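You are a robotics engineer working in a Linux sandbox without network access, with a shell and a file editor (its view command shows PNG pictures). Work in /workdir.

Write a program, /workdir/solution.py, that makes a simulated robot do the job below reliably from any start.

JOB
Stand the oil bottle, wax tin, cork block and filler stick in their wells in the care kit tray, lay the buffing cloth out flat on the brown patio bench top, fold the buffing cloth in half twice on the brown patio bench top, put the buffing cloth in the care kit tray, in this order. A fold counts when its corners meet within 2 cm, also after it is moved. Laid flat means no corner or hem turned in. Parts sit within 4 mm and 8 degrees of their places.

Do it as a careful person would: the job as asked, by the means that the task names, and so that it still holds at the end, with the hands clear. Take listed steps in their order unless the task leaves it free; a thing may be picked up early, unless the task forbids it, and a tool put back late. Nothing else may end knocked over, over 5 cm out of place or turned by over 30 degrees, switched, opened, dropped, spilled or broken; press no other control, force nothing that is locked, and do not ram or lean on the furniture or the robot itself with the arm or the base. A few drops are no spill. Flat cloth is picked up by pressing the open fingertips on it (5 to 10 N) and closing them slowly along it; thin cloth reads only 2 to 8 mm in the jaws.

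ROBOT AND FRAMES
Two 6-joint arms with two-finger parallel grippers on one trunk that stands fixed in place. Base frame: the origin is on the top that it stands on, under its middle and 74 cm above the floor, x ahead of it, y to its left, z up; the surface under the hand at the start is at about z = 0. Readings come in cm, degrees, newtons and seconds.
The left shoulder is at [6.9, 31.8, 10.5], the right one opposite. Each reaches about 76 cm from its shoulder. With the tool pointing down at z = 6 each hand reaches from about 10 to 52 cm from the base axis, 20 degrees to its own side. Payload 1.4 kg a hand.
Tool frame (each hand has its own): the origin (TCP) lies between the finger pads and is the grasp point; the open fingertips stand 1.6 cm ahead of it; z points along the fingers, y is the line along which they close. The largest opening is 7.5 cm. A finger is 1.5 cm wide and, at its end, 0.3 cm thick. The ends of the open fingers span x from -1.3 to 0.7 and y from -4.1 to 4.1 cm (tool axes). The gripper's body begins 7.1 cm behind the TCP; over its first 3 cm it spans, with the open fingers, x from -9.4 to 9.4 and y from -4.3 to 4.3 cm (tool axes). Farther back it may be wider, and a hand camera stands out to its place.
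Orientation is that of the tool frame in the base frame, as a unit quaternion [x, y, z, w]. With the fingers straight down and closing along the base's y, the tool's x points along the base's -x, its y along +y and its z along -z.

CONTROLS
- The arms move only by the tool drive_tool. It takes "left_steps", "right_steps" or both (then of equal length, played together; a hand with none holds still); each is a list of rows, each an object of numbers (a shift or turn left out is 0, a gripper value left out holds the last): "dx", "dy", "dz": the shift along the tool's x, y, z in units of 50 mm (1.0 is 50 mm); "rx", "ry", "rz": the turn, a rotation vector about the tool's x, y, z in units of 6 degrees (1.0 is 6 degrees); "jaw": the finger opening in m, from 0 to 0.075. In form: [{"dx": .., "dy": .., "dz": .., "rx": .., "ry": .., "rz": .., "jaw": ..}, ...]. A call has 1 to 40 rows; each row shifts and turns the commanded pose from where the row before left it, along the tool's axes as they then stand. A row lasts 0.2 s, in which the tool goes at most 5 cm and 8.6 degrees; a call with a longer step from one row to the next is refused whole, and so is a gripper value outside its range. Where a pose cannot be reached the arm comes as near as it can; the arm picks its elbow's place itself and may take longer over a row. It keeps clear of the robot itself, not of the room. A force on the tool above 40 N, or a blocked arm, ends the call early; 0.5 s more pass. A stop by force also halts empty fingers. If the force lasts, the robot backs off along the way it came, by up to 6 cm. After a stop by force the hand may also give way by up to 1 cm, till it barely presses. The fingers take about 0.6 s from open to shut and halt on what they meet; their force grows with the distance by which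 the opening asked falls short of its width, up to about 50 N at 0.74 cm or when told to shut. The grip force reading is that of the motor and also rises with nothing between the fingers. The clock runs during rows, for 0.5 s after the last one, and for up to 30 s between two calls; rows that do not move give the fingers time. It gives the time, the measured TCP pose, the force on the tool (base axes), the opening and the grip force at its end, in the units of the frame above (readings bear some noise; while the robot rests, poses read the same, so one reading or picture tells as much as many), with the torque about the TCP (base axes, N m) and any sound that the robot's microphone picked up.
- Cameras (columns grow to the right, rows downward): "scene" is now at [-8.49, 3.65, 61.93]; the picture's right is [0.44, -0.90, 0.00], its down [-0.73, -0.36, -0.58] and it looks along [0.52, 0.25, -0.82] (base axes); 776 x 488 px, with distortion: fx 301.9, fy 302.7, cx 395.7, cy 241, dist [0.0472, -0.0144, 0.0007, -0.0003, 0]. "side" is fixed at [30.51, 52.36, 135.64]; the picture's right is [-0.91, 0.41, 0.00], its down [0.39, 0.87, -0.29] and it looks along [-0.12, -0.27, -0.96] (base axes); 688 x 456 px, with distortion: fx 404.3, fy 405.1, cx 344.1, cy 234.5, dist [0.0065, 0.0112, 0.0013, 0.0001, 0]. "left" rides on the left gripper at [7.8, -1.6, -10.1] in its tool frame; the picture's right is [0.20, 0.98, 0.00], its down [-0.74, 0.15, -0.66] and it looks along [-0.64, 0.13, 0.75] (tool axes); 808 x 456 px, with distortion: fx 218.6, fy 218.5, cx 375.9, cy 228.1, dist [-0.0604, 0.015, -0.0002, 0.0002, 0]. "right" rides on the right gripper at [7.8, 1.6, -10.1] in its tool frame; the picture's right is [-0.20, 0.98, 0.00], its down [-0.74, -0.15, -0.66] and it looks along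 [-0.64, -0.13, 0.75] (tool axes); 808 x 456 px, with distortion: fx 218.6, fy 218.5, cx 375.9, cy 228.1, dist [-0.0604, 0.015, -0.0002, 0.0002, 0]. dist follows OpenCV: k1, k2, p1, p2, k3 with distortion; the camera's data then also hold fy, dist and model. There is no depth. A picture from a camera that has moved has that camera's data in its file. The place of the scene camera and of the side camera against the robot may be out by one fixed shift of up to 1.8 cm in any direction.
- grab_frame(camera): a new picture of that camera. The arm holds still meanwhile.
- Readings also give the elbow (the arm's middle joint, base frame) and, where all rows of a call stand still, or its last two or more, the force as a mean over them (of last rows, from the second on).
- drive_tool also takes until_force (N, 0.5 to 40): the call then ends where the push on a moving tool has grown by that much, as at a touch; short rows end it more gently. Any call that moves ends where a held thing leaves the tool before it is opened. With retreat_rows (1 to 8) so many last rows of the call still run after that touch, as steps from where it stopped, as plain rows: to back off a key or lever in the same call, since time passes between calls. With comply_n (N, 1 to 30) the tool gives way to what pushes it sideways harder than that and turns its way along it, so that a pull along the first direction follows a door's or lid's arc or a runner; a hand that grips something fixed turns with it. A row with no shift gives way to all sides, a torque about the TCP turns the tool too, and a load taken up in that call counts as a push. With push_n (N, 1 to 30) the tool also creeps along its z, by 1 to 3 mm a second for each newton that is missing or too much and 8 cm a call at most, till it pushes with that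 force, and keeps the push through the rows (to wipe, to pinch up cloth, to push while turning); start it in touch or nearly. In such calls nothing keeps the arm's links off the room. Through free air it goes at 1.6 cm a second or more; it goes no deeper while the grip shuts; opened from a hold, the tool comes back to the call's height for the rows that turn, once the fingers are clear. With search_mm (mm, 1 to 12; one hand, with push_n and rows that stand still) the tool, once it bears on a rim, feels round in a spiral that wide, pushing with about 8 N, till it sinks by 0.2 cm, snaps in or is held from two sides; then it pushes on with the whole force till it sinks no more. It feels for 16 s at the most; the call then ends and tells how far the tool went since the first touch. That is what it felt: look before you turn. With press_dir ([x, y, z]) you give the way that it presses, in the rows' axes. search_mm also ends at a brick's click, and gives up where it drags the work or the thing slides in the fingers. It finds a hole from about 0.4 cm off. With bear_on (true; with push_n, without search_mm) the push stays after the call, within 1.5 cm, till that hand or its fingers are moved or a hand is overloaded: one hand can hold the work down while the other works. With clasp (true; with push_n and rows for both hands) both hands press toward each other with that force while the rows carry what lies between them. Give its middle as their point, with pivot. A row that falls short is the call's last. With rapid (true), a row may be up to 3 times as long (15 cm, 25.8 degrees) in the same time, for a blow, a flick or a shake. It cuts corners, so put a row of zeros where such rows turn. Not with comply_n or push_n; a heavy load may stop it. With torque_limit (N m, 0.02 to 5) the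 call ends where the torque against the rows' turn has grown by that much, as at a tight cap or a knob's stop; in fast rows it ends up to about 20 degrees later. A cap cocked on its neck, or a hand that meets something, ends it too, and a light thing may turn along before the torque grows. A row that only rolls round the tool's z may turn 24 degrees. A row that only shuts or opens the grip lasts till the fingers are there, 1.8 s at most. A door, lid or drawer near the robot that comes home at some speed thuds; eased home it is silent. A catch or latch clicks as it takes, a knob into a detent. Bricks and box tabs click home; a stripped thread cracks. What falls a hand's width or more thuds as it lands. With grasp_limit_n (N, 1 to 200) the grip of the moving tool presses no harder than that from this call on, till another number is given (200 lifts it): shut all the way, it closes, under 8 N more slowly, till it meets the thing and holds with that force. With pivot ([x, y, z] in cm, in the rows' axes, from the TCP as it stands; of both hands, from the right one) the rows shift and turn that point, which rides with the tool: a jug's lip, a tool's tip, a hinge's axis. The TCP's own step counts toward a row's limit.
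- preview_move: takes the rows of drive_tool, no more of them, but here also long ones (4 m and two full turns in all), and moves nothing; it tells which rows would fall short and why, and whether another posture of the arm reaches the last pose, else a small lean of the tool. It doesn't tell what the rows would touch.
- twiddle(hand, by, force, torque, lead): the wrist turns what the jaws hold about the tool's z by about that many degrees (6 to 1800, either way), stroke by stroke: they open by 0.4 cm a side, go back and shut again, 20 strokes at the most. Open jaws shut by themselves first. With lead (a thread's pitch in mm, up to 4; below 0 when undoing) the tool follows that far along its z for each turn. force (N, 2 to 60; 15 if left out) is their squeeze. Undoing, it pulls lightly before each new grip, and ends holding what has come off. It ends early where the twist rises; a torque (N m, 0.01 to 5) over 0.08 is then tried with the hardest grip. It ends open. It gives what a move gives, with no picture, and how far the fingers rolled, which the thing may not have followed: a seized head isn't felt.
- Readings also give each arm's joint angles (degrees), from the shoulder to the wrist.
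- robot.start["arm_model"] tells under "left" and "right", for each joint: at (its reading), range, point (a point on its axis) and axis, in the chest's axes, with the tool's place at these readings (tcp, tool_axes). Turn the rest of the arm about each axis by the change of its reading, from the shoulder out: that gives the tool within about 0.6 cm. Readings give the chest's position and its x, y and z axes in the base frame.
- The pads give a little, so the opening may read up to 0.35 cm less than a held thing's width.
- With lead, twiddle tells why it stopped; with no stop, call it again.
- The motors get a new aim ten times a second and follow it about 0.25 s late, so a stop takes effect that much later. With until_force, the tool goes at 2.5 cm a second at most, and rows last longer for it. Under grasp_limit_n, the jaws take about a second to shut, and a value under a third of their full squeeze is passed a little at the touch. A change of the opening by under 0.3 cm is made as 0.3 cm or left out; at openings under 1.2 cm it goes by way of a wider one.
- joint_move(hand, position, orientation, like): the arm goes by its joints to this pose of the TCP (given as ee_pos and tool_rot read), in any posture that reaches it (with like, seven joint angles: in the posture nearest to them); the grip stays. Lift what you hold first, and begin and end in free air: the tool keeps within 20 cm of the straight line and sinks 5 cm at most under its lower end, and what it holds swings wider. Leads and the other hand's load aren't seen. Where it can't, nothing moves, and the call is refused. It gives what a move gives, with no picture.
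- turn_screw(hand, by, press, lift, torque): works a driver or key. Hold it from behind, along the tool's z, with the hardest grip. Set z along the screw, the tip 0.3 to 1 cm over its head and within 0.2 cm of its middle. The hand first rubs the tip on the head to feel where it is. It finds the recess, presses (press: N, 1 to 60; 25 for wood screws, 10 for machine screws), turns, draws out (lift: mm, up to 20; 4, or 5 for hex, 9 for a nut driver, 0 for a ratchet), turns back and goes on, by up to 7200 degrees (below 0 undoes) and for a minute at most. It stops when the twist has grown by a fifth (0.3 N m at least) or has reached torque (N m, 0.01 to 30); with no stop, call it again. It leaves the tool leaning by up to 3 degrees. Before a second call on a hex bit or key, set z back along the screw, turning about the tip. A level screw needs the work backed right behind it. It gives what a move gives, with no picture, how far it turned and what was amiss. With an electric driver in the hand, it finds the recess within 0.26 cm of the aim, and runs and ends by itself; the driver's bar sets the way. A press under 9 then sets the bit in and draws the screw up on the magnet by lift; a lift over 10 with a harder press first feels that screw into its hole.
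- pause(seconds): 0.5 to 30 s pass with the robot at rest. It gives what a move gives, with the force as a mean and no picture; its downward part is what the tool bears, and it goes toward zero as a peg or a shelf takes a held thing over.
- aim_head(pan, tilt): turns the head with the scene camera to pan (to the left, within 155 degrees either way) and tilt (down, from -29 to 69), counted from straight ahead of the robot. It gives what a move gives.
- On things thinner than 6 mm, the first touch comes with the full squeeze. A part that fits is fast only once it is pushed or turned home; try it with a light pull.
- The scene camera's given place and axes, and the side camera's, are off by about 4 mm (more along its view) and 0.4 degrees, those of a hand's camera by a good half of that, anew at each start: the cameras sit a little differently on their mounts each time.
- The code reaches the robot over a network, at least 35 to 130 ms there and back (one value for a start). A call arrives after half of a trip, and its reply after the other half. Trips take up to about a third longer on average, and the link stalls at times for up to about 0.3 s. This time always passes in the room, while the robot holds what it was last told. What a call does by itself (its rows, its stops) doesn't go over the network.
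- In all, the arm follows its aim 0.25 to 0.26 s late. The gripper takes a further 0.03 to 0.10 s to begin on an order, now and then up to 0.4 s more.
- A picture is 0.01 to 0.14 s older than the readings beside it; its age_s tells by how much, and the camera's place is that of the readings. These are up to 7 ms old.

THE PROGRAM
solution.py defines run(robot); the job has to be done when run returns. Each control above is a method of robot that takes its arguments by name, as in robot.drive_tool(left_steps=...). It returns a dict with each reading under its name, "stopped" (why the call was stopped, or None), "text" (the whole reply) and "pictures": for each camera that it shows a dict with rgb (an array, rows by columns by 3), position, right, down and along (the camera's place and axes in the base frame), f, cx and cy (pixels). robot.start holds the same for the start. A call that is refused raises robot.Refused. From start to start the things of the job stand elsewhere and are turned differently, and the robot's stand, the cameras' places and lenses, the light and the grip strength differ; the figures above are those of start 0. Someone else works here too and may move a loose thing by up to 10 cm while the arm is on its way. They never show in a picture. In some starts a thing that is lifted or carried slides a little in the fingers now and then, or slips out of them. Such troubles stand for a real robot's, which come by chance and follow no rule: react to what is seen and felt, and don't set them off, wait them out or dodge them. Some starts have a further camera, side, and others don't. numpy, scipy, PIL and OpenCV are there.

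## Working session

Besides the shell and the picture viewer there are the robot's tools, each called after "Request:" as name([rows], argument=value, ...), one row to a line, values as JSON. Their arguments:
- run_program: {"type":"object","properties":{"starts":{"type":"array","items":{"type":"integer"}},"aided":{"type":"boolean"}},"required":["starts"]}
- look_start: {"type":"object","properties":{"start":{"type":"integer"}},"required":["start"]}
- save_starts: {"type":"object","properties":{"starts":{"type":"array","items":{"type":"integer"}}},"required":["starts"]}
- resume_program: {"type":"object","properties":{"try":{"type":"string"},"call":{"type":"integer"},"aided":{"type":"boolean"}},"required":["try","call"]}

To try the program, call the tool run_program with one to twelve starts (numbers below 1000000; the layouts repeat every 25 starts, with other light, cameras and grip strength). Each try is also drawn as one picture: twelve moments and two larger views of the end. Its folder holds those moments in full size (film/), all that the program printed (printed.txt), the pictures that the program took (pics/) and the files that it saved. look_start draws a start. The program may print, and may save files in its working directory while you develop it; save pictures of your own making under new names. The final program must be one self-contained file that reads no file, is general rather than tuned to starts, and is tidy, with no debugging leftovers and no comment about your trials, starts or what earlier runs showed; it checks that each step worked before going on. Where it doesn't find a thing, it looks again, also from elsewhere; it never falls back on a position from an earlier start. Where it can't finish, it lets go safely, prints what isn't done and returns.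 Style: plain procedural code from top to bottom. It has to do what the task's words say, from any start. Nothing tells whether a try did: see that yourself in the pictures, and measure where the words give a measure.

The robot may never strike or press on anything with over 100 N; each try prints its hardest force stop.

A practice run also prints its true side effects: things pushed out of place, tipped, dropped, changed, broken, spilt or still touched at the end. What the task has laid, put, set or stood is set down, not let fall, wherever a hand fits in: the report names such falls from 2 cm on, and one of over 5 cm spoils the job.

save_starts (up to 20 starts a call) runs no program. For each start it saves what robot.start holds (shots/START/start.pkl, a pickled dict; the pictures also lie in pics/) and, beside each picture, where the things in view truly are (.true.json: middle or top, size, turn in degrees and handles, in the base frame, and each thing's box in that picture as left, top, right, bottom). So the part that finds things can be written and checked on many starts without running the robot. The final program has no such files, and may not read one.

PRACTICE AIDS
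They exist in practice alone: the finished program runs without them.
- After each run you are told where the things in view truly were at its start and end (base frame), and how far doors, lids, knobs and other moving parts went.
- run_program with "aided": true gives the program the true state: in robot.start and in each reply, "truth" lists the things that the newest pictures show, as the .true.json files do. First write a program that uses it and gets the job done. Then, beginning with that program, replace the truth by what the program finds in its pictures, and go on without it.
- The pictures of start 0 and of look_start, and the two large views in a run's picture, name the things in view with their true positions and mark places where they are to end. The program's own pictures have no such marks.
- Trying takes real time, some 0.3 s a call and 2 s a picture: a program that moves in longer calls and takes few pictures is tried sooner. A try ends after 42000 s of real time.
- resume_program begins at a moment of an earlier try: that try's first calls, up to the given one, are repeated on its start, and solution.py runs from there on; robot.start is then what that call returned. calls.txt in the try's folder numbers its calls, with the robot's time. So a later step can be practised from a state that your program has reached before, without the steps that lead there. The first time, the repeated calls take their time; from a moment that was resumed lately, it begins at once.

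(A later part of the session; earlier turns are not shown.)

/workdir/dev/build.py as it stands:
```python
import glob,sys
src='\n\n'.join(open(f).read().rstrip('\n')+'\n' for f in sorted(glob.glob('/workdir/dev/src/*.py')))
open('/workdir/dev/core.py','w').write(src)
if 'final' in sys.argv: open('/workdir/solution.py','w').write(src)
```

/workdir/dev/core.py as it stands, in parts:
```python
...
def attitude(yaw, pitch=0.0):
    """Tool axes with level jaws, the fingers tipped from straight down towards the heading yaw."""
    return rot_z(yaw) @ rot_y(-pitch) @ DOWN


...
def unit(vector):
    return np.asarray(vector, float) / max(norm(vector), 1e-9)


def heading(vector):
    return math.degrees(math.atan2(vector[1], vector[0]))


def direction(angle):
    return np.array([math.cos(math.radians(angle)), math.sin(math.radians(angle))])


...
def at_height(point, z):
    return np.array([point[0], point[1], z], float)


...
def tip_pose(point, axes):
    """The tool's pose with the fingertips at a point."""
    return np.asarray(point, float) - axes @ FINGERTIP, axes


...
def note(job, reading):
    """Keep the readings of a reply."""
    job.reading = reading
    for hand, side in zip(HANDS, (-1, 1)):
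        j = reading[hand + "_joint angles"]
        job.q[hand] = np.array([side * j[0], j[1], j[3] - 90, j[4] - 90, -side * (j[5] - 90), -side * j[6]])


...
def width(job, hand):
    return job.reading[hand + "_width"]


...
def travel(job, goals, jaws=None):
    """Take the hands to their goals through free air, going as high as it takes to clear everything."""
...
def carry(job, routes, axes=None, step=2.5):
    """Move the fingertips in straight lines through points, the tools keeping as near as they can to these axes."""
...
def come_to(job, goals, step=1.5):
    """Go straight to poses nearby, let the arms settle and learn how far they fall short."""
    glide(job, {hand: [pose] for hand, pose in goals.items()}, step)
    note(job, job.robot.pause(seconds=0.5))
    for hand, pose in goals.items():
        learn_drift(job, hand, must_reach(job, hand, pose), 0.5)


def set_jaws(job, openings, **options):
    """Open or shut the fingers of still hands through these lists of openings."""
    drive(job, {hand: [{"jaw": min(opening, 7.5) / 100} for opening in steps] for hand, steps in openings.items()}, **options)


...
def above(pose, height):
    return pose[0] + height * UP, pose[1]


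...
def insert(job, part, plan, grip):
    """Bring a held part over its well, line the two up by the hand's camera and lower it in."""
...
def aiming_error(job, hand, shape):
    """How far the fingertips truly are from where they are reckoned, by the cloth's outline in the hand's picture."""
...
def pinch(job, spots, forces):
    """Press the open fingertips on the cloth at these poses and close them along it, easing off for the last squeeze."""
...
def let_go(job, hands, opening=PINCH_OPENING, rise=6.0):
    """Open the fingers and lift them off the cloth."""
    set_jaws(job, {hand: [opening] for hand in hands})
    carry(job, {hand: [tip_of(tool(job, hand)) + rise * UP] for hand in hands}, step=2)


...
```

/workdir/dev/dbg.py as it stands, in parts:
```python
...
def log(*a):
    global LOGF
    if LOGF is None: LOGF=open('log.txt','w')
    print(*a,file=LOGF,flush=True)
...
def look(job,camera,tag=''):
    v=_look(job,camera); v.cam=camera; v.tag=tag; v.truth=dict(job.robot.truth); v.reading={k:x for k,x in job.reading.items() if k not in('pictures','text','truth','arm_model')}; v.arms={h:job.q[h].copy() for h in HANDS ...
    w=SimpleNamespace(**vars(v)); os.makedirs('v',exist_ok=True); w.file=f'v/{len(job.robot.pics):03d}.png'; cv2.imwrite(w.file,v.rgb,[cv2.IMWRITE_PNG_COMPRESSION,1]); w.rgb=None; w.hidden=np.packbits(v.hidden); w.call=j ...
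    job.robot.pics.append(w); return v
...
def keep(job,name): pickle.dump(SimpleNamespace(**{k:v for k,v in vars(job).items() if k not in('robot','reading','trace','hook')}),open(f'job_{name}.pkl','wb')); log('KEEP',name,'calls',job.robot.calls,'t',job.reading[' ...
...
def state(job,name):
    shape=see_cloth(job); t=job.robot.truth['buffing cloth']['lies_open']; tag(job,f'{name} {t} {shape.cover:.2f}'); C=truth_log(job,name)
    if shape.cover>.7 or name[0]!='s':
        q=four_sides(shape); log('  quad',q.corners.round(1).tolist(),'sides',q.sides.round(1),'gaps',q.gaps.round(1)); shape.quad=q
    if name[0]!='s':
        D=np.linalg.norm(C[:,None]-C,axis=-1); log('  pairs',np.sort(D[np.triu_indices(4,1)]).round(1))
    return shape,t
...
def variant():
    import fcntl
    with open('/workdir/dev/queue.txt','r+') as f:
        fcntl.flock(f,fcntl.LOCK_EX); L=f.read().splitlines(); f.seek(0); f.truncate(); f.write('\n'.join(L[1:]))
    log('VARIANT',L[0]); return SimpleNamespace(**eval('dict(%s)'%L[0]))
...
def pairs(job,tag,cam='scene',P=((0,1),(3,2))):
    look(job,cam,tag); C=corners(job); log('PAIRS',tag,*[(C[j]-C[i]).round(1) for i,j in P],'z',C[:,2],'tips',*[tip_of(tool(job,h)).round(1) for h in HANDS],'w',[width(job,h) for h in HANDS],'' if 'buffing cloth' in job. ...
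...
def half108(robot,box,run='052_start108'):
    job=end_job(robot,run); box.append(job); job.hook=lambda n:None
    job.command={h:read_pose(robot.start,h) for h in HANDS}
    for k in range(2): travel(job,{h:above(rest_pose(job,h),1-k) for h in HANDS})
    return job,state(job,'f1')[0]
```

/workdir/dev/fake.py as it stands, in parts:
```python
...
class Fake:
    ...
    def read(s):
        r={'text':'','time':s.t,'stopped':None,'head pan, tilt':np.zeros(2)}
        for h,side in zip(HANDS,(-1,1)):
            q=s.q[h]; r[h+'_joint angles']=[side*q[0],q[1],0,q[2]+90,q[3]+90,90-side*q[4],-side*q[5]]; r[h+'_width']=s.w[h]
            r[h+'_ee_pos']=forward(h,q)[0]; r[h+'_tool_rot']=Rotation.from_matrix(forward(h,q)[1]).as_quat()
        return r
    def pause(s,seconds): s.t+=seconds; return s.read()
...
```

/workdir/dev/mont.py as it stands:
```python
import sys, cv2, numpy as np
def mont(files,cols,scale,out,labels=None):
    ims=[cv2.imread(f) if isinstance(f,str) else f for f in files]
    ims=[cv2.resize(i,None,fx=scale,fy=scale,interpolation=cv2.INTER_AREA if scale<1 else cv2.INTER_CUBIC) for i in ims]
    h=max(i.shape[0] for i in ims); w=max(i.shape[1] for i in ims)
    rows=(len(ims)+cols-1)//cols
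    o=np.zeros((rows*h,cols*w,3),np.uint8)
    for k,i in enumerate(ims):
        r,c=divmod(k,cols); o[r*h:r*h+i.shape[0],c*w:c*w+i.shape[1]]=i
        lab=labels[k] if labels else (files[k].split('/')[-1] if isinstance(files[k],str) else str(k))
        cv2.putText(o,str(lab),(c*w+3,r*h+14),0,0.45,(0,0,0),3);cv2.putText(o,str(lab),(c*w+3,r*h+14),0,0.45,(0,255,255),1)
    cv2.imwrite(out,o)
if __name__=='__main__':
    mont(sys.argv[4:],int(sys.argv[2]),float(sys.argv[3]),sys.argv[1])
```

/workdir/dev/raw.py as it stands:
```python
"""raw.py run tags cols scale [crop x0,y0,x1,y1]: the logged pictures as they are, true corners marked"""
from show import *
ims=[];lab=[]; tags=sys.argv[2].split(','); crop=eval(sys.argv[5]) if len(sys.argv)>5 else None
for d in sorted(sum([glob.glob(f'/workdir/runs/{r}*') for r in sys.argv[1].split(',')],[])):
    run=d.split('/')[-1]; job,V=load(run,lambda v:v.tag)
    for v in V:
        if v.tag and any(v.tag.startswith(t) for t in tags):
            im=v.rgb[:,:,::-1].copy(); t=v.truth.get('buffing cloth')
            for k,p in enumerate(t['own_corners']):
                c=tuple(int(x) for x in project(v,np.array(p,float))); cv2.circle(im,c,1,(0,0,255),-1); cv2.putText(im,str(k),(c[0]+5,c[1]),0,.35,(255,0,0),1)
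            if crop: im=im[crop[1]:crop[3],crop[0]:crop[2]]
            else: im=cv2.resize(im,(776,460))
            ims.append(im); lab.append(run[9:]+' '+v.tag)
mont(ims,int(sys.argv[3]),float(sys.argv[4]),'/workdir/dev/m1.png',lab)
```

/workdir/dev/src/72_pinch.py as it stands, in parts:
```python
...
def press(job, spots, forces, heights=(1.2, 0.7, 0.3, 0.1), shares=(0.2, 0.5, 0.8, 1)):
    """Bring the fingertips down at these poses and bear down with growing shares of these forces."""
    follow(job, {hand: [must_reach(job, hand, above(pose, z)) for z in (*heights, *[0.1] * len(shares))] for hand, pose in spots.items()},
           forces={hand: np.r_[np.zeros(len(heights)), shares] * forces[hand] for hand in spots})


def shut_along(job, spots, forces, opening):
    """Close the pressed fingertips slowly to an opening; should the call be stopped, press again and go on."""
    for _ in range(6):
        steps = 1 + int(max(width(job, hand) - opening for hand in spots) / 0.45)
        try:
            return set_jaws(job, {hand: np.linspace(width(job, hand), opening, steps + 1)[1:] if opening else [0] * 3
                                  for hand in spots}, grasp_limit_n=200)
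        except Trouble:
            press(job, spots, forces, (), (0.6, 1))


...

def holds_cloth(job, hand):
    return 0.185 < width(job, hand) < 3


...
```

```bash
cd /workdir; grep -v press runs/060*/log.txt | cut -c1-200; grep -v press runs/061*/log.txt | cut -c1-200; cd dev; python3 raw.py 060,061 r 4 0.6 
```

```text
VARIANT mode='roll',H=7,low=3,op=7,force=7.,ease=4,way=22
CLOTH f1  [[40.4, -40.6, 0.1], [41.3, -40.3, 0.2], [41.8, -5.6, 1.0], [40.9, -5.6, 0.1]] 0.5 t 547.4 calls 3
  quad [[42.5, -5.400000095367432], [25.0, -5.400000095367432], [25.0, -40.70000076293945], [42.0, -40.099998474121094]] sides [17.5 35.3 17.  34.7] gaps [0.2 0.3 1.6 0.8]
  pairs [ 1.   1.3 34.7 34.7 35.  35. ]
aim right [0.61 0.2  0.2 ] [ 0.47 -0.32 -0.75] 71 0.3
  pinch right [ 26.1 -23.2] yaw 1 tilt 0 off [-0.  -0.2 -0.1] w 0.32
PAIRS shut [0.5 0.2 0.1] [ 3.  34.7  0.9] [ 2.3 34.8  0. ] z [0.1 0.2 1.  0.1] tips [23.5 54.6 22.9] [ 26.1 -23.4  -0.1] w [4.03, 0.32] 
PAIRS tent [0.6 0.1 0.1] [ 5.5 31.7  0.9] [ 4.8 31.7  0. ] z [0.1 0.2 1.  0.1] tips [23.4 54.6 22.8] [ 26.3 -23.3   7. ] w [4.03, 0.32] 
PAIRS ridge [0.6 0.1 0.1] [ 5.5 31.7  0.9] [ 4.8 31.7  0. ] z [0.1 0.2 1.  0.1] tips [23.4 54.6 22.8] [ 32.9 -23.2   7.9] w [4.03, 7.02] 
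  pinch right [ 33.  -23.1] yaw 1 tilt 0 off [ 0.  -0.1 -0.1] w 0.32
PAIRS shut2 [0.6 1.3 0.1] [ 4.8 24.7  0.8] [ 4.1 25.   0. ] z [0.1 0.2 0.9 0.1] tips [23.4 54.6 22.8] [ 33.  -23.2  -0.1] w [4.03, 0.32] 
PAIRS tent2 [0.4 1.5 0. ] [ 4.1 15.6  0.4] [ 3.4 16.  -0.1] z [0.2 0.2 0.6 0.1] tips [23.4 54.5 22.8] [ 33.  -23.2   6.8] w [4.03, 0.32] 
PAIRS hang [-0.2 -0.6  1.2] [1.9 1.9 2.1] [1.3 1.2 1.9] z [6.9 8.1 9.  8.8] tips [23.4 54.5 22.8] [ 33.7 -38.5  18.7] w [4.03, 0.32] 
PAIRS laid [-0.3  1.2  0.3] [ 2.5  3.5 -0.3] [0.7 2.  0.6] z [0.4 0.7 0.1 1. ] tips [23.4 54.5 22.8] [ 33.5 -16.6   5.5] w [4.03, 0.32] 
CLOTH f2  [[40.2, -25.2, 0.3], [39.9, -24.0, 0.6], [42.7, -21.7, 0.1], [40.9, -23.2, 1.0]] 0.22 t 607.0 calls 44
  quad [[41.70000076293945, -15.100000381469727], [26.399999618530273, -11.600000381469727], [23.399999618530273, -30.5], [42.099998474121094, -25.0]] sides [15.6 19.1 19.5  9.9] gaps [0.9 1.2 2.1 1.6
  pairs [1.3 1.3 2.2 2.5 3.7 4.3]
PAIRS f2 [-0.3  1.2  0.3] [ 2.5  3.5 -0.2] [0.7 2.  0.7] z [0.3 0.6 0.1 1. ] tips [23.4 54.5 22.8] [ 16.3 -58.9  22.6] w [4.03, 4.03] 
KEEP quarter calls 46 t 607.0
VARIANT mode='centre',op=4.4,force=28.,ease=10,way=22
CLOTH f1  [[40.4, -40.6, 0.1], [41.3, -40.3, 0.2], [41.8, -5.6, 1.0], [40.9, -5.6, 0.1]] 0.5 t 547.4 calls 3
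  quad [[42.5, -5.400000095367432], [25.0, -5.400000095367432], [25.0, -40.70000076293945], [42.0, -40.099998474121094]] sides [17.5 35.3 17.  34.7] gaps [0.2 0.3 1.6 0.8]
  pairs [ 1.   1.3 34.7 34.7 35.  35. ]
aim right [ 1.01  0.41 -0.17] [ 0.33 -0.09 -0.98] 58 0.3
STOPPED drive_tool stopped in row 7 (right hand): the held thing left the tool; the comma
  pinch right [ 32.6 -23.3] yaw 1 tilt 0 off [-0.  -0.  -0.2] w 0.38
PAIRS shut [0.9 0.3 0. ] [ 1.5 31.4  0.8] [ 0.5 31.6 -0.1] z [0.2 0.2 1.  0.1] tips [23.4 54.7 22.9] [ 32.6 -23.3  -0.2] w [4.03, 0.38] 
PAIRS tent2 [0.8 0.4 0. ] [ 1.8 25.3  0.8] [ 0.9 25.6 -0.1] z [0.2 0.2 1.  0.1] tips [23.4 54.7 22.9] [ 32.4 -23.4   6.4] w [4.03, 0.26] 
PAIRS hang [ 0.4 -1.3  1.4] [1.5 3.4 0.9] [1.5 2.1 0.3] z [3.  4.4 3.9 3.3] tips [23.5 54.6 22.9] [ 33.7 -38.1  18.3] w [4.03, 0.26] 
PAIRS laid [-0.6  0.2  0.1] [ 2.1  3.7 -0.5] [-0.4  0.5 -0.2] z [0.6 0.7 0.1 0.4] tips [23.5 54.6 22.9] [ 33.2 -16.5   5. ] w [4.03, 0.26] 
CLOTH f2  [[43.7, -29.8, 0.6], [43.2, -29.4, 0.8], [45.9, -26.0, 0.1], [43.3, -29.2, 0.4]] 0.28 t 588.9 calls 30
  quad [[42.29999923706055, -11.600000381469727], [25.299999237060547, -15.399999618530273], [28.399999618530273, -33.099998474121094], [46.599998474121094, -28.899999618530273]] sides [17.4 18.  18.7
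  pairs [0.5 0.7 0.7 4.1 4.4 4.4]
PAIRS f2 [-0.5  0.4  0.2] [ 2.2  3.8 -0.5] [-0.4  0.6 -0.2] z [0.6 0.8 0.1 0.4] tips [23.5 54.6 22.9] [ 16.6 -58.7  22.7] w [4.03, 3.97] 
KEEP quarter calls 32 t 588.9
```

View /workdir/dev/m1.png

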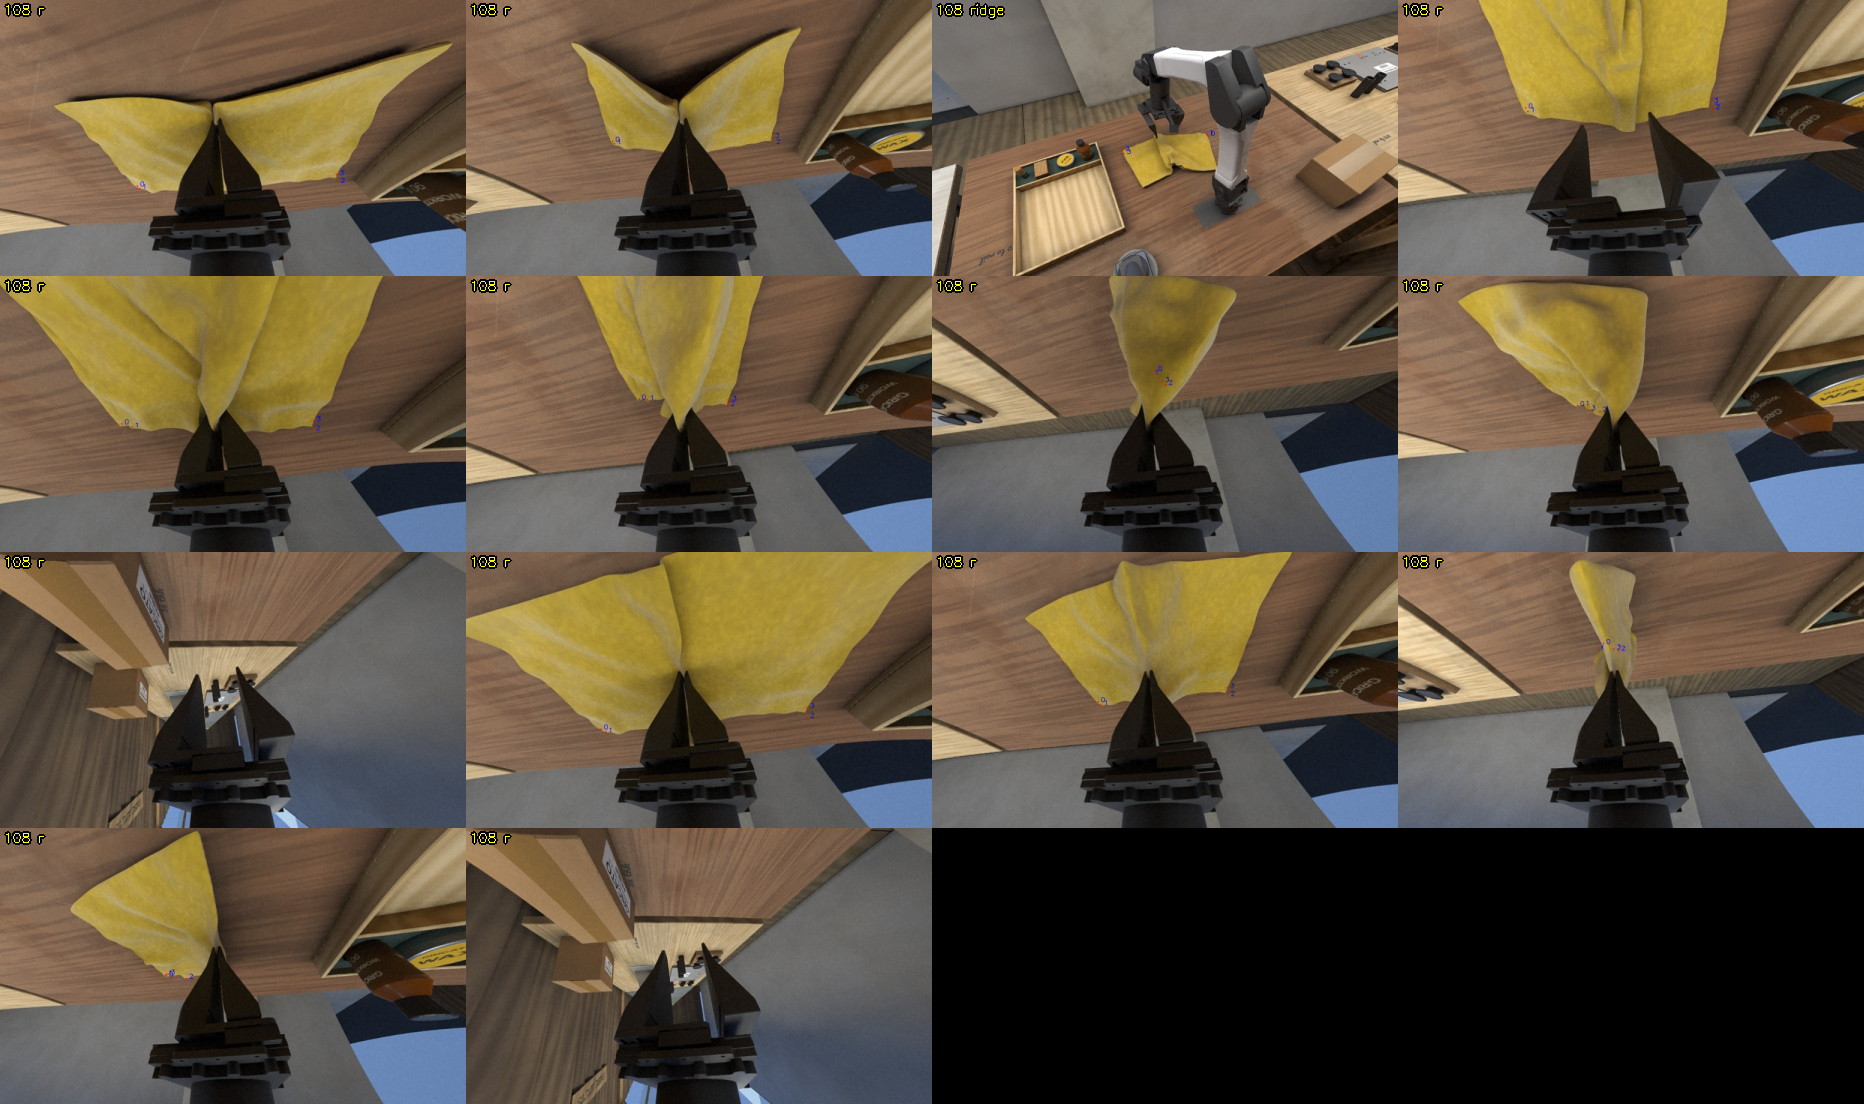

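```bash
cd /workdir/dev; python3 show.py 060,061 f2,tent2,laid 4 1.4; cp m1.png m2.png;  python3 raw.py 061 hang,laid 2 2 200,100,560,340
```

```text
(no output)
```

View /workdir/dev/m2.png

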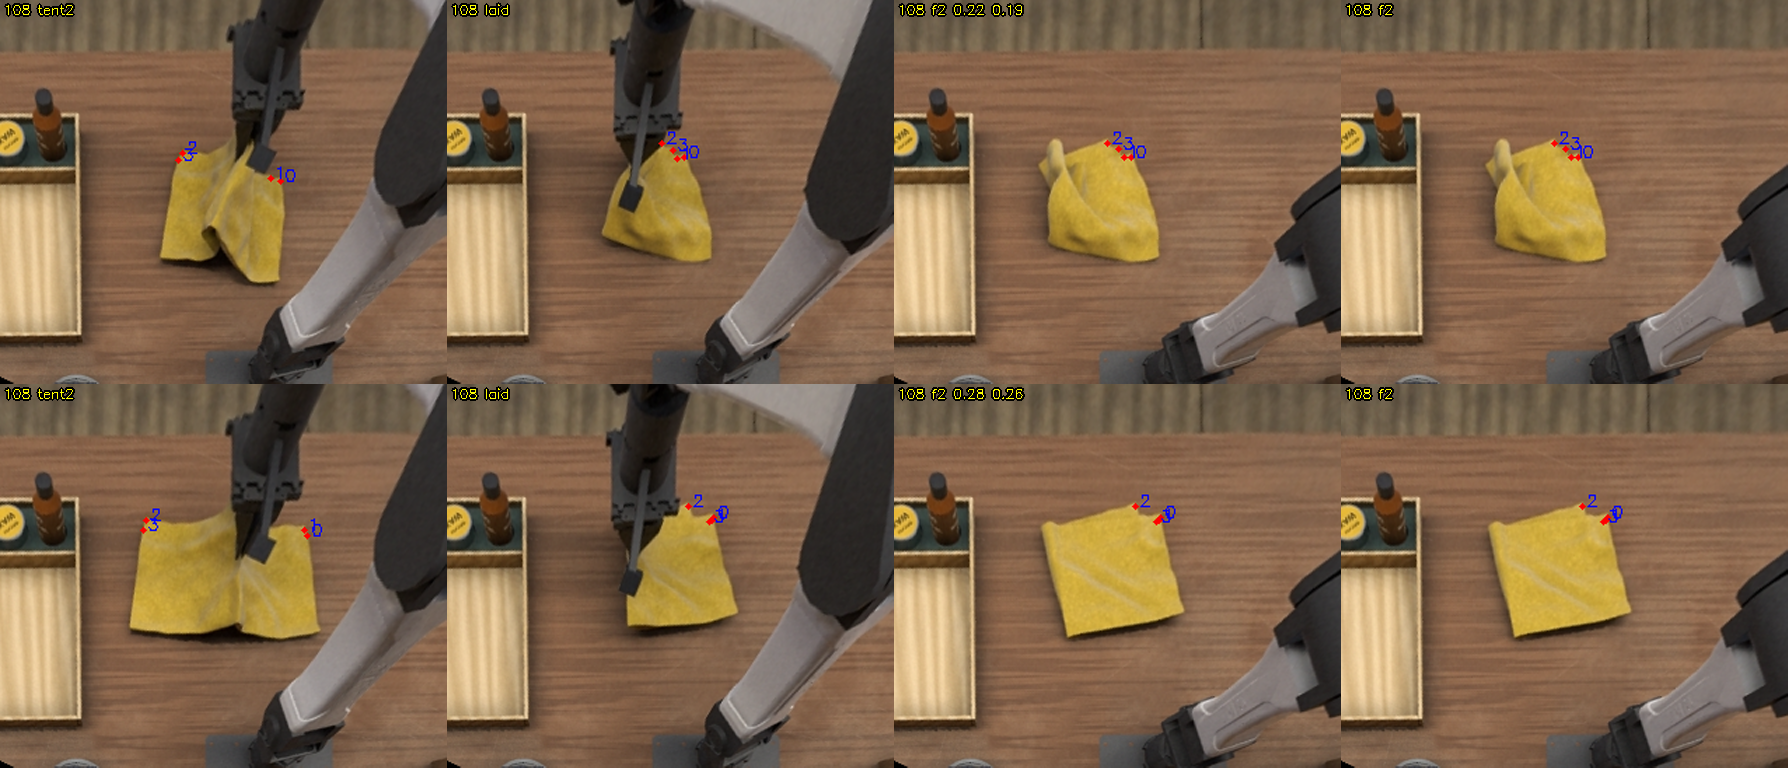

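View /workdir/dev/m1.png

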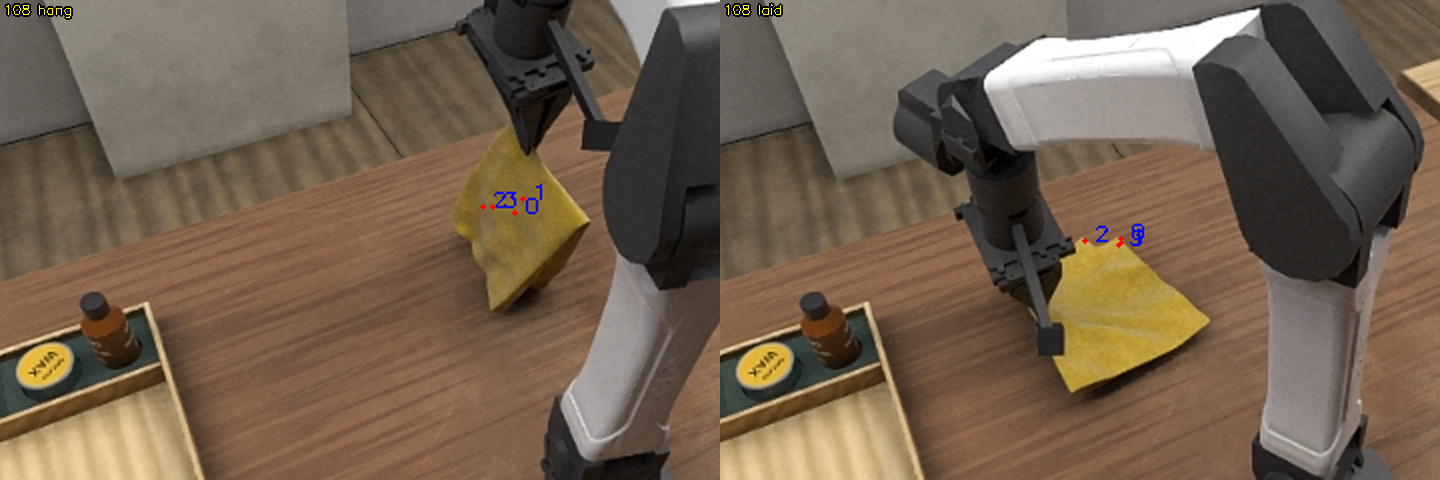

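```bash
cd /workdir; cat > solution.py <<'E'
import sys; sys.path.insert(0,'/workdir/dev')
from dbg import *
def grab(job,shape,spots,forces,opening=4.4,aim=True):
    travel(job,{h:above(p,4) for h,p in spots.items()},dict.fromkeys(spots,opening)); note(job,job.robot.pause(seconds=.5))
    err={h:aiming_error(job,h,shape) for h in spots}
    spots={h:(p[0]-err[h],p[1]) for h,p in spots.items()}
    come_to(job,{h:above(p,1.6) for h,p in spots.items()}); pinch(job,spots,forces); job.hook('shut'); return err
def fold2(job,shape,V):
    fl,nl,nr,fr=shape.quad.corners; C,O=(nl+nr)/2,(fl+fr)/2; out=unit(O-C); yaw=heading(out); h='right'
    M=C+V.frac*(O-C); R=attitude(yaw,0)
    e=grab(job,shape,{h:tip_pose(at_height(M,0),R)},{h:V.force},V.op)[h]
    carry(job,{h:[at_height(M,7)-e]},step=2); job.hook('tent2')
    way=V.way*direction(yaw+90); end=M+way*.3; H=V.H
    carry(job,{h:[at_height(M,H),at_height(end-way,H)]},step=2); note(job,job.robot.pause(seconds=1)); job.hook('hang')
    carry(job,{h:[at_height(end-s*way,z) for s,z in V.path]},step=V.step); job.hook('laid'); let_go(job,[h])
@guarded
def run(robot,box):
    V=variant(); job,shape=half108(robot,box); job.ease=V.ease
    job.hook=lambda n:(pairs(job,n,P=((0,1),(0,2),(0,3))),look(job,'right','r'))
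    fold2(job,shape,V); shape,t=state(job,'f2'); keep(job,'quarter')
E
cat > dev/queue.txt <<'E'
frac=.375,op=4.4,force=28.,ease=10,way=24,H=23,path=((.92,19.5),(.58,16),(.29,11.5),(0,5.5)),step=2.5
frac=.25,op=4.4,force=22.,ease=10,way=24,H=24,path=((.92,21),(.58,17),(.29,12),(0,5.5)),step=2.5
frac=.375,op=4.4,force=22.,ease=10,way=-24,H=23,path=((.92,19.5),(.58,16),(.29,11.5),(0,5.5)),step=2.5
E
```

```text
(no output)
```

Request:
resume_program(try="052_start108", call=272, aided=true)

```text
start 108: the program ran to its end; ended at 590 s after 30 calls; force stops 0; side effects: none; picture: runs/062_start108/film.png
truly, at the start (base frame, cm): worktop oil bottle middle [42.6, 29.3, 5.2], turned 31.0 degrees; wax tin middle [42.1, -13.8, 1.9], turned 126.0 degrees; cork block middle [50.9, 5.6, 1.9], turned 99.0 degrees; filler stick middle [49.2, 17.9, 3.4], turned 178.0 degrees; buffing cloth middle [1.6, 58.6, 2.2], its own corners [[14.3, 62.4, 0.4], [2.4, 64.9, 0.1], [-9.1, 63.7, 0.1], [-3.6, 49.6, 0.1]], 21% lying open; brown patio bench top top [22.0, -20.0, 0.0], turned -90.0 degrees; care kit tray top [23.6, 12.0, 0.6], turned -90.0 degrees; care kit tray middle [27.5, 12.0, 1.8], turned 90.0 degrees
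truly, at the end (base frame, cm): worktop oil bottle middle [39.5, 3.4, 5.8], turned -77.0 degrees; wax tin middle [39.6, 9.8, 2.5], turned 128.0 degrees; cork block middle [39.6, 17.0, 2.5], turned -90.0 degrees; filler stick middle [39.7, 21.9, 4.0], turned -169.0 degrees; buffing cloth middle [30.6, -21.7, 1.3], its own corners [[36.2, -33.2, 0.1], [37.1, -31.9, 0.2], [39.0, -25.1, 0.6], [35.0, -29.8, 0.3]], 24% lying open; brown patio bench top top [22.0, -20.0, 0.0], turned -90.0 degrees; care kit tray top [23.5, 12.0, 0.6], turned -90.0 degrees; care kit carton middle [-0.5, -66.0, 5.5], turned 96.0 degrees
```

Request:
resume_program(try="052_start108", call=272, aided=true)

```text
start 108: the program ran to its end; ended at 561 s after 11 calls; force stops 0; side effects: ck cloth is still touched; picture: runs/063_start108/film.png
truly, at the start (base frame, cm): worktop oil bottle middle [42.6, 29.3, 5.2], turned 31.0 degrees; wax tin middle [42.1, -13.8, 1.9], turned 126.0 degrees; cork block middle [50.9, 5.6, 1.9], turned 99.0 degrees; filler stick middle [49.2, 17.9, 3.4], turned 178.0 degrees; buffing cloth middle [1.6, 58.6, 2.2], its own corners [[14.3, 62.4, 0.4], [2.4, 64.9, 0.1], [-9.1, 63.7, 0.1], [-3.6, 49.6, 0.1]], 21% lying open; brown patio bench top top [22.0, -20.0, 0.0], turned -90.0 degrees; care kit tray top [23.6, 12.0, 0.6], turned -90.0 degrees; care kit tray middle [27.5, 12.0, 1.8], turned 90.0 degrees
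truly, at the end (base frame, cm): worktop oil bottle middle [39.5, 3.4, 5.8], turned -77.0 degrees; wax tin middle [39.6, 9.8, 2.5], turned 128.0 degrees; cork block middle [39.6, 17.0, 2.5], turned -90.0 degrees; filler stick middle [39.7, 21.9, 4.0], turned -169.0 degrees; buffing cloth middle [32.4, -22.9, 0.4], its own corners [[39.3, -40.0, 0.1], [40.1, -39.8, 0.2], [40.9, -6.3, 1.0], [40.0, -6.3, 0.1]], 46% lying open; brown patio bench top top [22.0, -20.0, 0.0], turned -90.0 degrees; care kit tray top [23.5, 12.0, 0.6], turned -90.0 degrees; care kit tray middle [27.5, 12.0, 1.8], turned 90.0 degrees
```

Request:
resume_program(try="052_start108", call=272, aided=true)

```text
start 108: the program ran to its end; ended at 589 s after 30 calls; force stops 0; side effects: none; picture: runs/064_start108/film.png
truly, at the start (base frame, cm): worktop oil bottle middle [42.6, 29.3, 5.2], turned 31.0 degrees; wax tin middle [42.1, -13.8, 1.9], turned 126.0 degrees; cork block middle [50.9, 5.6, 1.9], turned 99.0 degrees; filler stick middle [49.2, 17.9, 3.4], turned 178.0 degrees; buffing cloth middle [1.6, 58.6, 2.2], its own corners [[14.3, 62.4, 0.4], [2.4, 64.9, 0.1], [-9.1, 63.7, 0.1], [-3.6, 49.6, 0.1]], 21% lying open; brown patio bench top top [22.0, -20.0, 0.0], turned -90.0 degrees; care kit tray top [23.6, 12.0, 0.6], turned -90.0 degrees; care kit tray middle [27.5, 12.0, 1.8], turned 90.0 degrees
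truly, at the end (base frame, cm): worktop oil bottle middle [39.5, 3.4, 5.8], turned -77.0 degrees; wax tin middle [39.6, 9.8, 2.5], turned 128.0 degrees; cork block middle [39.6, 17.0, 2.5], turned -90.0 degrees; filler stick middle [39.7, 21.9, 4.0], turned -169.0 degrees; buffing cloth middle [30.5, -23.4, 1.5], its own corners [[32.1, -16.0, 0.1], [38.0, -19.3, 0.1], [38.5, -14.5, 0.1], [33.7, -13.4, 0.1]], 24% lying open; brown patio bench top top [22.0, -20.0, 0.0], turned -90.0 degrees; care kit tray top [23.5, 12.0, 0.6], turned -90.0 degrees; care kit carton middle [-0.5, -66.0, 5.5], turned 96.0 degrees
```

```bash
cd /workdir; cat > dev/lg.sh <<'E'
#!/bin/bash
for r in "$@"; do for f in /workdir/runs/$r*/log.txt; do grep -v -e '  press' -e 'CLOTH f1' -e '  quad' -e KEEP -e '34.7 34.7' $f | sed 's/tips \[[^]]*\]/tip/' | cut -c1-190; done; done
E
chmod +x dev/lg.sh; dev/lg.sh 062 063 064; cd dev; python3 show.py 062,063,064 f2,tent2,hang 3 1.2
```

```text
VARIANT frac=.375,op=4.4,force=28.,ease=10,way=24,H=23,path=((.92,19.5),(.58,16),(.29,11.5),(0,5.5)),step=2.5
aim right [ 0.94  0.32 -0.05] [ 0.57 -0.15 -0.66] 73 0.4
STOPPED drive_tool stopped in row 7 (right hand): the held thing left the tool; the comma
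  pinch right [ 30.5 -23.3] yaw 1 tilt 0 off [-0.1 -0.2 -0.2] w 0.35
PAIRS shut [0.2 0.7 0.2] [ 1.9 33.4  0.8] [ 1.2 33.8  0. ] z [0.1 0.3 0.9 0.1] tip [ 30.5 -23.5  -0.2] w [4.03, 0.35] 
PAIRS tent2 [0.2 0.7 0.2] [ 3.1 28.4  0.8] [ 2.3 28.8  0. ] z [0.1 0.3 0.9 0.1] tip [ 30.3 -23.4   6.4] w [4.03, 0.32] 
PAIRS hang [ 1.3 -1.3  2. ] [4.9 6.4 2.6] [2.4 6.6 0. ] z [3.9 5.9 6.5 3.9] tip [ 31.5 -39.5  22.2] w [4.03, 0.29] 
PAIRS laid [1.  1.3 0.1] [2.9 8.2 0.7] [-1.1  3.5  0.2] z [0.1 0.2 0.8 0.3] tip [ 30.9 -16.    5. ] w [4.03, 0.29] 
CLOTH f2  [[36.2, -33.2, 0.1], [37.1, -31.9, 0.2], [39.0, -25.1, 0.6], [35.0, -29.8, 0.3]] 0.24 t 590.1 calls 30
  pairs [1.6 3.  3.6 6.2 7.1 8.6]
VARIANT frac=.25,op=4.4,force=22.,ease=10,way=24,H=24,path=((.92,21),(.58,17),(.29,12),(0,5.5)),step=2.5
aim right [0.8  0.28 0.  ] [ 0.6  -0.33 -0.69] 84 0.3
STOPPED drive_tool stopped in row 2 (right hand): the held thing left the tool; the comma
FAILED , pose in spots.items()},
    ~~~~~~^^^^^^^^^^^^^^^^^^^^^^^^^^^^^^^^^^^^^^^^^^^^^^^^^^^^^^^^^^^^^^^^^^^^^^^^^^^^^^^^^^^^^^^^^^^^^^^^^^^^^^^^^^^^^^^^^^^^^^^^^^^^^^^^
           forces={hand: np.r_[np.zeros(len(heights)), shares] * forces[hand] for hand in spots})
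           ^^^^^^^^^^^^^^^^^^^^^^^^^^^^^^^^^^^^^^^^^^^^^^^^^^^^^^^^^^^^^^^^^^^^^^^^^^^^^^^^^^^^^^
  File "/workdir/dev/core.py", line 651, in follow
    send(job, commands, jaws, **options)
    ~~~~^^^^^^^^^^^^^^^^^^^^^^^^^^^^^^^^
  File "/workdir/dev/core.py", line 619, in send
    drive(job, {hand: rows[hand][first:first + 40] for hand in rows}, **options)
    ~~~~~^^^^^^^^^^^^^^^^^^^^^^^^^^^^^^^^^^^^^^^^^^^^^^^^^^^^^^^^^^^^^^^^^^^^^^^
  File "/workdir/dev/core.py", line 600, in drive
    raise Trouble(problem)
core.Trouble: stopped in row 2 (right hand): the held thing left the tool; the commanded pose is now the measured one

VARIANT frac=.375,op=4.4,force=22.,ease=10,way=-24,H=23,path=((.92,19.5),(.58,16),(.29,11.5),(0,5.5)),step=2.5
aim right [ 0.94  0.31 -0.08] [ 0.61 -0.14 -0.72] 73 0.4
STOPPED drive_tool stopped in row 7 (right hand): the held thing left the tool; the comma
  pinch right [ 30.5 -23.2] yaw 1 tilt 0 off [-0.  -0.2 -0.2] w 0.35
PAIRS shut [0.2 0.7 0.2] [ 1.8 33.4  0.8] [ 1.  33.7  0. ] z [0.1 0.3 0.9 0.1] tip [ 30.5 -23.4  -0.2] w [4.03, 0.35] 
PAIRS tent2 [0.4 0.7 0.2] [ 3.4 28.9  0.8] [ 2.6 29.3  0. ] z [0.1 0.3 0.9 0.1] tip [ 30.5 -23.3   6.6] w [4.03, 0.32] 
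PAIRS hang [ 0.9 -1.2  1.5] [4.5 5.1 2. ] [2.5 5.6 0.1] z [3.7 5.2 5.7 3.8] tip [31.1 -6.3 22.3] w [4.03, 0.32] 
PAIRS laid [ 5.9 -3.4 -0.2] [ 6.4  2.1 -0.2] [ 1.6  2.9 -0.2] z [0.3 0.1 0.1 0.1] tip [ 31.2 -30.1   5.2] w [4.03, 0.32] 
CLOTH f2  [[32.1, -16.0, 0.1], [38.0, -19.3, 0.1], [38.5, -14.5, 0.1], [33.7, -13.4, 0.1]] 0.24 t 589.0 calls 30
  pairs [3.1 4.8 4.9 6.6 6.8 7.3]
```

View /workdir/dev/m1.png

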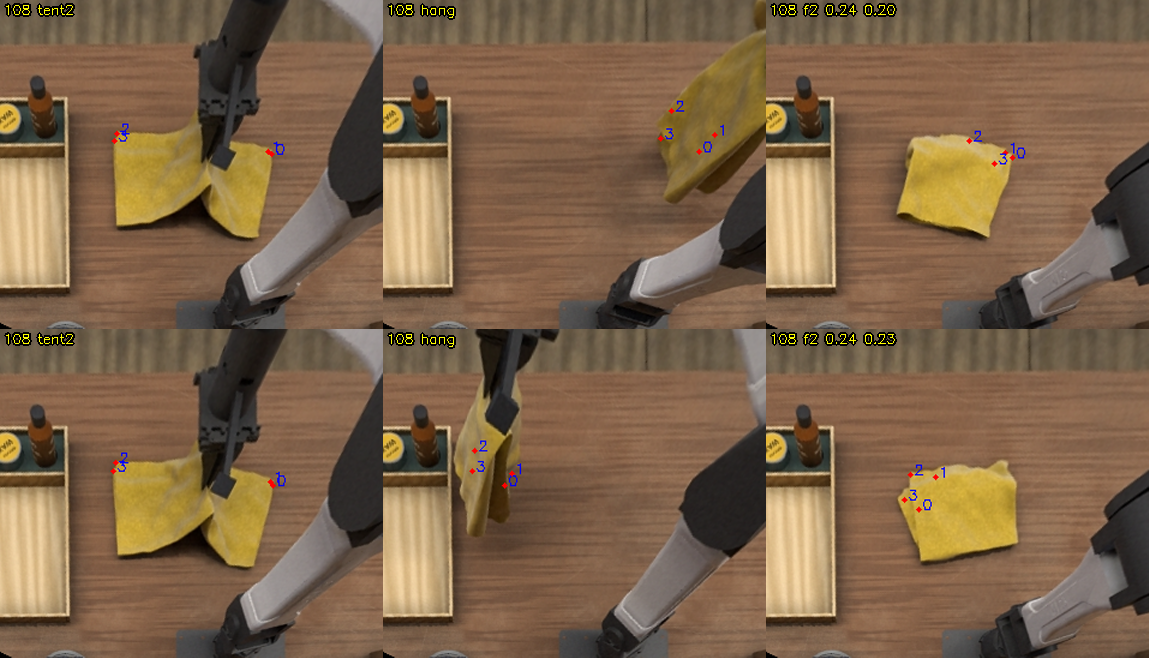

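```bash
cd /workdir; python3 - <<'E'
import re
p='dev/src/72_pinch.py'; s=open(p).read()
old=s[s.index('def shut_along'):s.index('def holds_cloth')]
new='''def shut_along(job, spots, forces, opening, pressed=True):
    """Close the pressed fingertips slowly to an opening; should a call be stopped, press again and go on."""
    for _ in range(8):
        try:
            if not pressed:
                press(job, spots, forces, (), (0.6, 1))
            steps = 1 + int(max(width(job, hand) - opening for hand in spots) / 0.45)
            return set_jaws(job, {hand: np.linspace(width(job, hand), opening, steps + 1)[1:] if opening else [0] * 3
                                  for hand in spots}, grasp_limit_n=200)
        except Trouble:
            pressed = False


def pinch(job, spots, forces):
    """Press the open fingertips on the cloth at these poses and close them along it, easing off for the last squeeze."""
    press(job, spots, forces)
    shut_along(job, spots, forces, 1.3)
    shut_along(job, spots, dict.fromkeys(spots, job.ease), 0, False)


'''
open(p,'w').write(s.replace(old,new))
E
python3 dev/build.py
cat > dev/queue.txt <<'E'
frac=.625,op=4.4,force=28.,ease=10,way=24,H=22,path=((.92,19),(.58,16),(.29,11.5),(0,5.5)),step=2.5
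frac=.56,op=4.4,force=28.,ease=10,way=24,H=22,path=((.92,19),(.58,16),(.29,11.5),(0,5.5)),step=2.5
frac=.75,op=4.4,force=28.,ease=10,way=24,H=23,path=((.92,20),(.58,16),(.29,11.5),(0,5.5)),step=2.5
E
```

```text
(no output)
```

Request:
resume_program(try="052_start108", call=272, aided=true)

```text
start 108: the program ran to its end; ended at 590 s after 29 calls; force stops 0; side effects: none; picture: runs/065_start108/film.png
truly, at the start (base frame, cm): worktop oil bottle middle [42.6, 29.3, 5.2], turned 31.0 degrees; wax tin middle [42.1, -13.8, 1.9], turned 126.0 degrees; cork block middle [50.9, 5.6, 1.9], turned 99.0 degrees; filler stick middle [49.2, 17.9, 3.4], turned 178.0 degrees; buffing cloth middle [1.6, 58.6, 2.2], its own corners [[14.3, 62.4, 0.4], [2.4, 64.9, 0.1], [-9.1, 63.7, 0.1], [-3.6, 49.6, 0.1]], 21% lying open; brown patio bench top top [22.0, -20.0, 0.0], turned -90.0 degrees; care kit tray top [23.6, 12.0, 0.6], turned -90.0 degrees; care kit tray middle [27.5, 12.0, 1.8], turned 90.0 degrees
truly, at the end (base frame, cm): worktop oil bottle middle [39.5, 3.4, 5.8], turned -77.0 degrees; wax tin middle [39.6, 9.8, 2.5], turned 128.0 degrees; cork block middle [39.6, 17.0, 2.5], turned -90.0 degrees; filler stick middle [39.7, 21.9, 4.0], turned -169.0 degrees; buffing cloth middle [34.2, -20.9, 0.9], its own corners [[43.8, -28.6, 0.1], [40.4, -28.0, 0.5], [45.7, -24.7, 0.1], [41.6, -28.1, 0.1]], 27% lying open; brown patio bench top top [22.0, -20.0, 0.0], turned -90.0 degrees; care kit tray top [23.5, 12.0, 0.6], turned -90.0 degrees; care kit carton middle [-0.5, -66.0, 5.5], turned 96.0 degrees
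```

Request:
resume_program(try="052_start108", call=272, aided=true)

```text
start 108: the program ran to its end; ended at 590 s after 30 calls; force stops 0; side effects: none; picture: runs/066_start108/film.png
truly, at the start (base frame, cm): worktop oil bottle middle [42.6, 29.3, 5.2], turned 31.0 degrees; wax tin middle [42.1, -13.8, 1.9], turned 126.0 degrees; cork block middle [50.9, 5.6, 1.9], turned 99.0 degrees; filler stick middle [49.2, 17.9, 3.4], turned 178.0 degrees; buffing cloth middle [1.6, 58.6, 2.2], its own corners [[14.3, 62.4, 0.4], [2.4, 64.9, 0.1], [-9.1, 63.7, 0.1], [-3.6, 49.6, 0.1]], 21% lying open; brown patio bench top top [22.0, -20.0, 0.0], turned -90.0 degrees; care kit tray top [23.6, 12.0, 0.6], turned -90.0 degrees; care kit tray middle [27.5, 12.0, 1.8], turned 90.0 degrees
truly, at the end (base frame, cm): worktop oil bottle middle [39.5, 3.4, 5.8], turned -77.0 degrees; wax tin middle [39.6, 9.8, 2.5], turned 128.0 degrees; cork block middle [39.6, 17.0, 2.5], turned -90.0 degrees; filler stick middle [39.7, 21.9, 4.0], turned -169.0 degrees; buffing cloth middle [32.3, -20.8, 0.9], its own corners [[40.5, -30.5, 0.8], [33.6, -30.8, 0.8], [41.3, -24.2, 0.1], [39.1, -29.5, 0.5]], 25% lying open; brown patio bench top top [22.0, -20.0, 0.0], turned -90.0 degrees; care kit tray top [23.5, 12.0, 0.6], turned -90.0 degrees; care kit carton middle [-0.5, -66.0, 5.5], turned 96.0 degrees
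```

Request:
resume_program(try="052_start108", call=272, aided=true)

```text
start 108: the program ran to its end; ended at 590 s after 30 calls; force stops 0; side effects: none; picture: runs/067_start108/film.png
truly, at the start (base frame, cm): worktop oil bottle middle [42.6, 29.3, 5.2], turned 31.0 degrees; wax tin middle [42.1, -13.8, 1.9], turned 126.0 degrees; cork block middle [50.9, 5.6, 1.9], turned 99.0 degrees; filler stick middle [49.2, 17.9, 3.4], turned 178.0 degrees; buffing cloth middle [1.6, 58.6, 2.2], its own corners [[14.3, 62.4, 0.4], [2.4, 64.9, 0.1], [-9.1, 63.7, 0.1], [-3.6, 49.6, 0.1]], 21% lying open; brown patio bench top top [22.0, -20.0, 0.0], turned -90.0 degrees; care kit tray top [23.6, 12.0, 0.6], turned -90.0 degrees; care kit tray middle [27.5, 12.0, 1.8], turned 90.0 degrees
truly, at the end (base frame, cm): worktop oil bottle middle [39.5, 3.4, 5.8], turned -77.0 degrees; wax tin middle [39.6, 9.8, 2.5], turned 128.0 degrees; cork block middle [39.6, 17.0, 2.5], turned -90.0 degrees; filler stick middle [39.7, 21.9, 4.0], turned -169.0 degrees; buffing cloth middle [36.0, -22.0, 0.8], its own corners [[45.4, -28.3, 0.9], [45.3, -27.3, 0.9], [48.1, -25.3, 0.1], [45.1, -27.6, 0.6]], 27% lying open; brown patio bench top top [22.0, -20.0, 0.0], turned -90.0 degrees; care kit tray top [23.5, 12.0, 0.6], turned -90.0 degrees; care kit carton middle [-0.5, -66.0, 5.5], turned 96.0 degrees
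```

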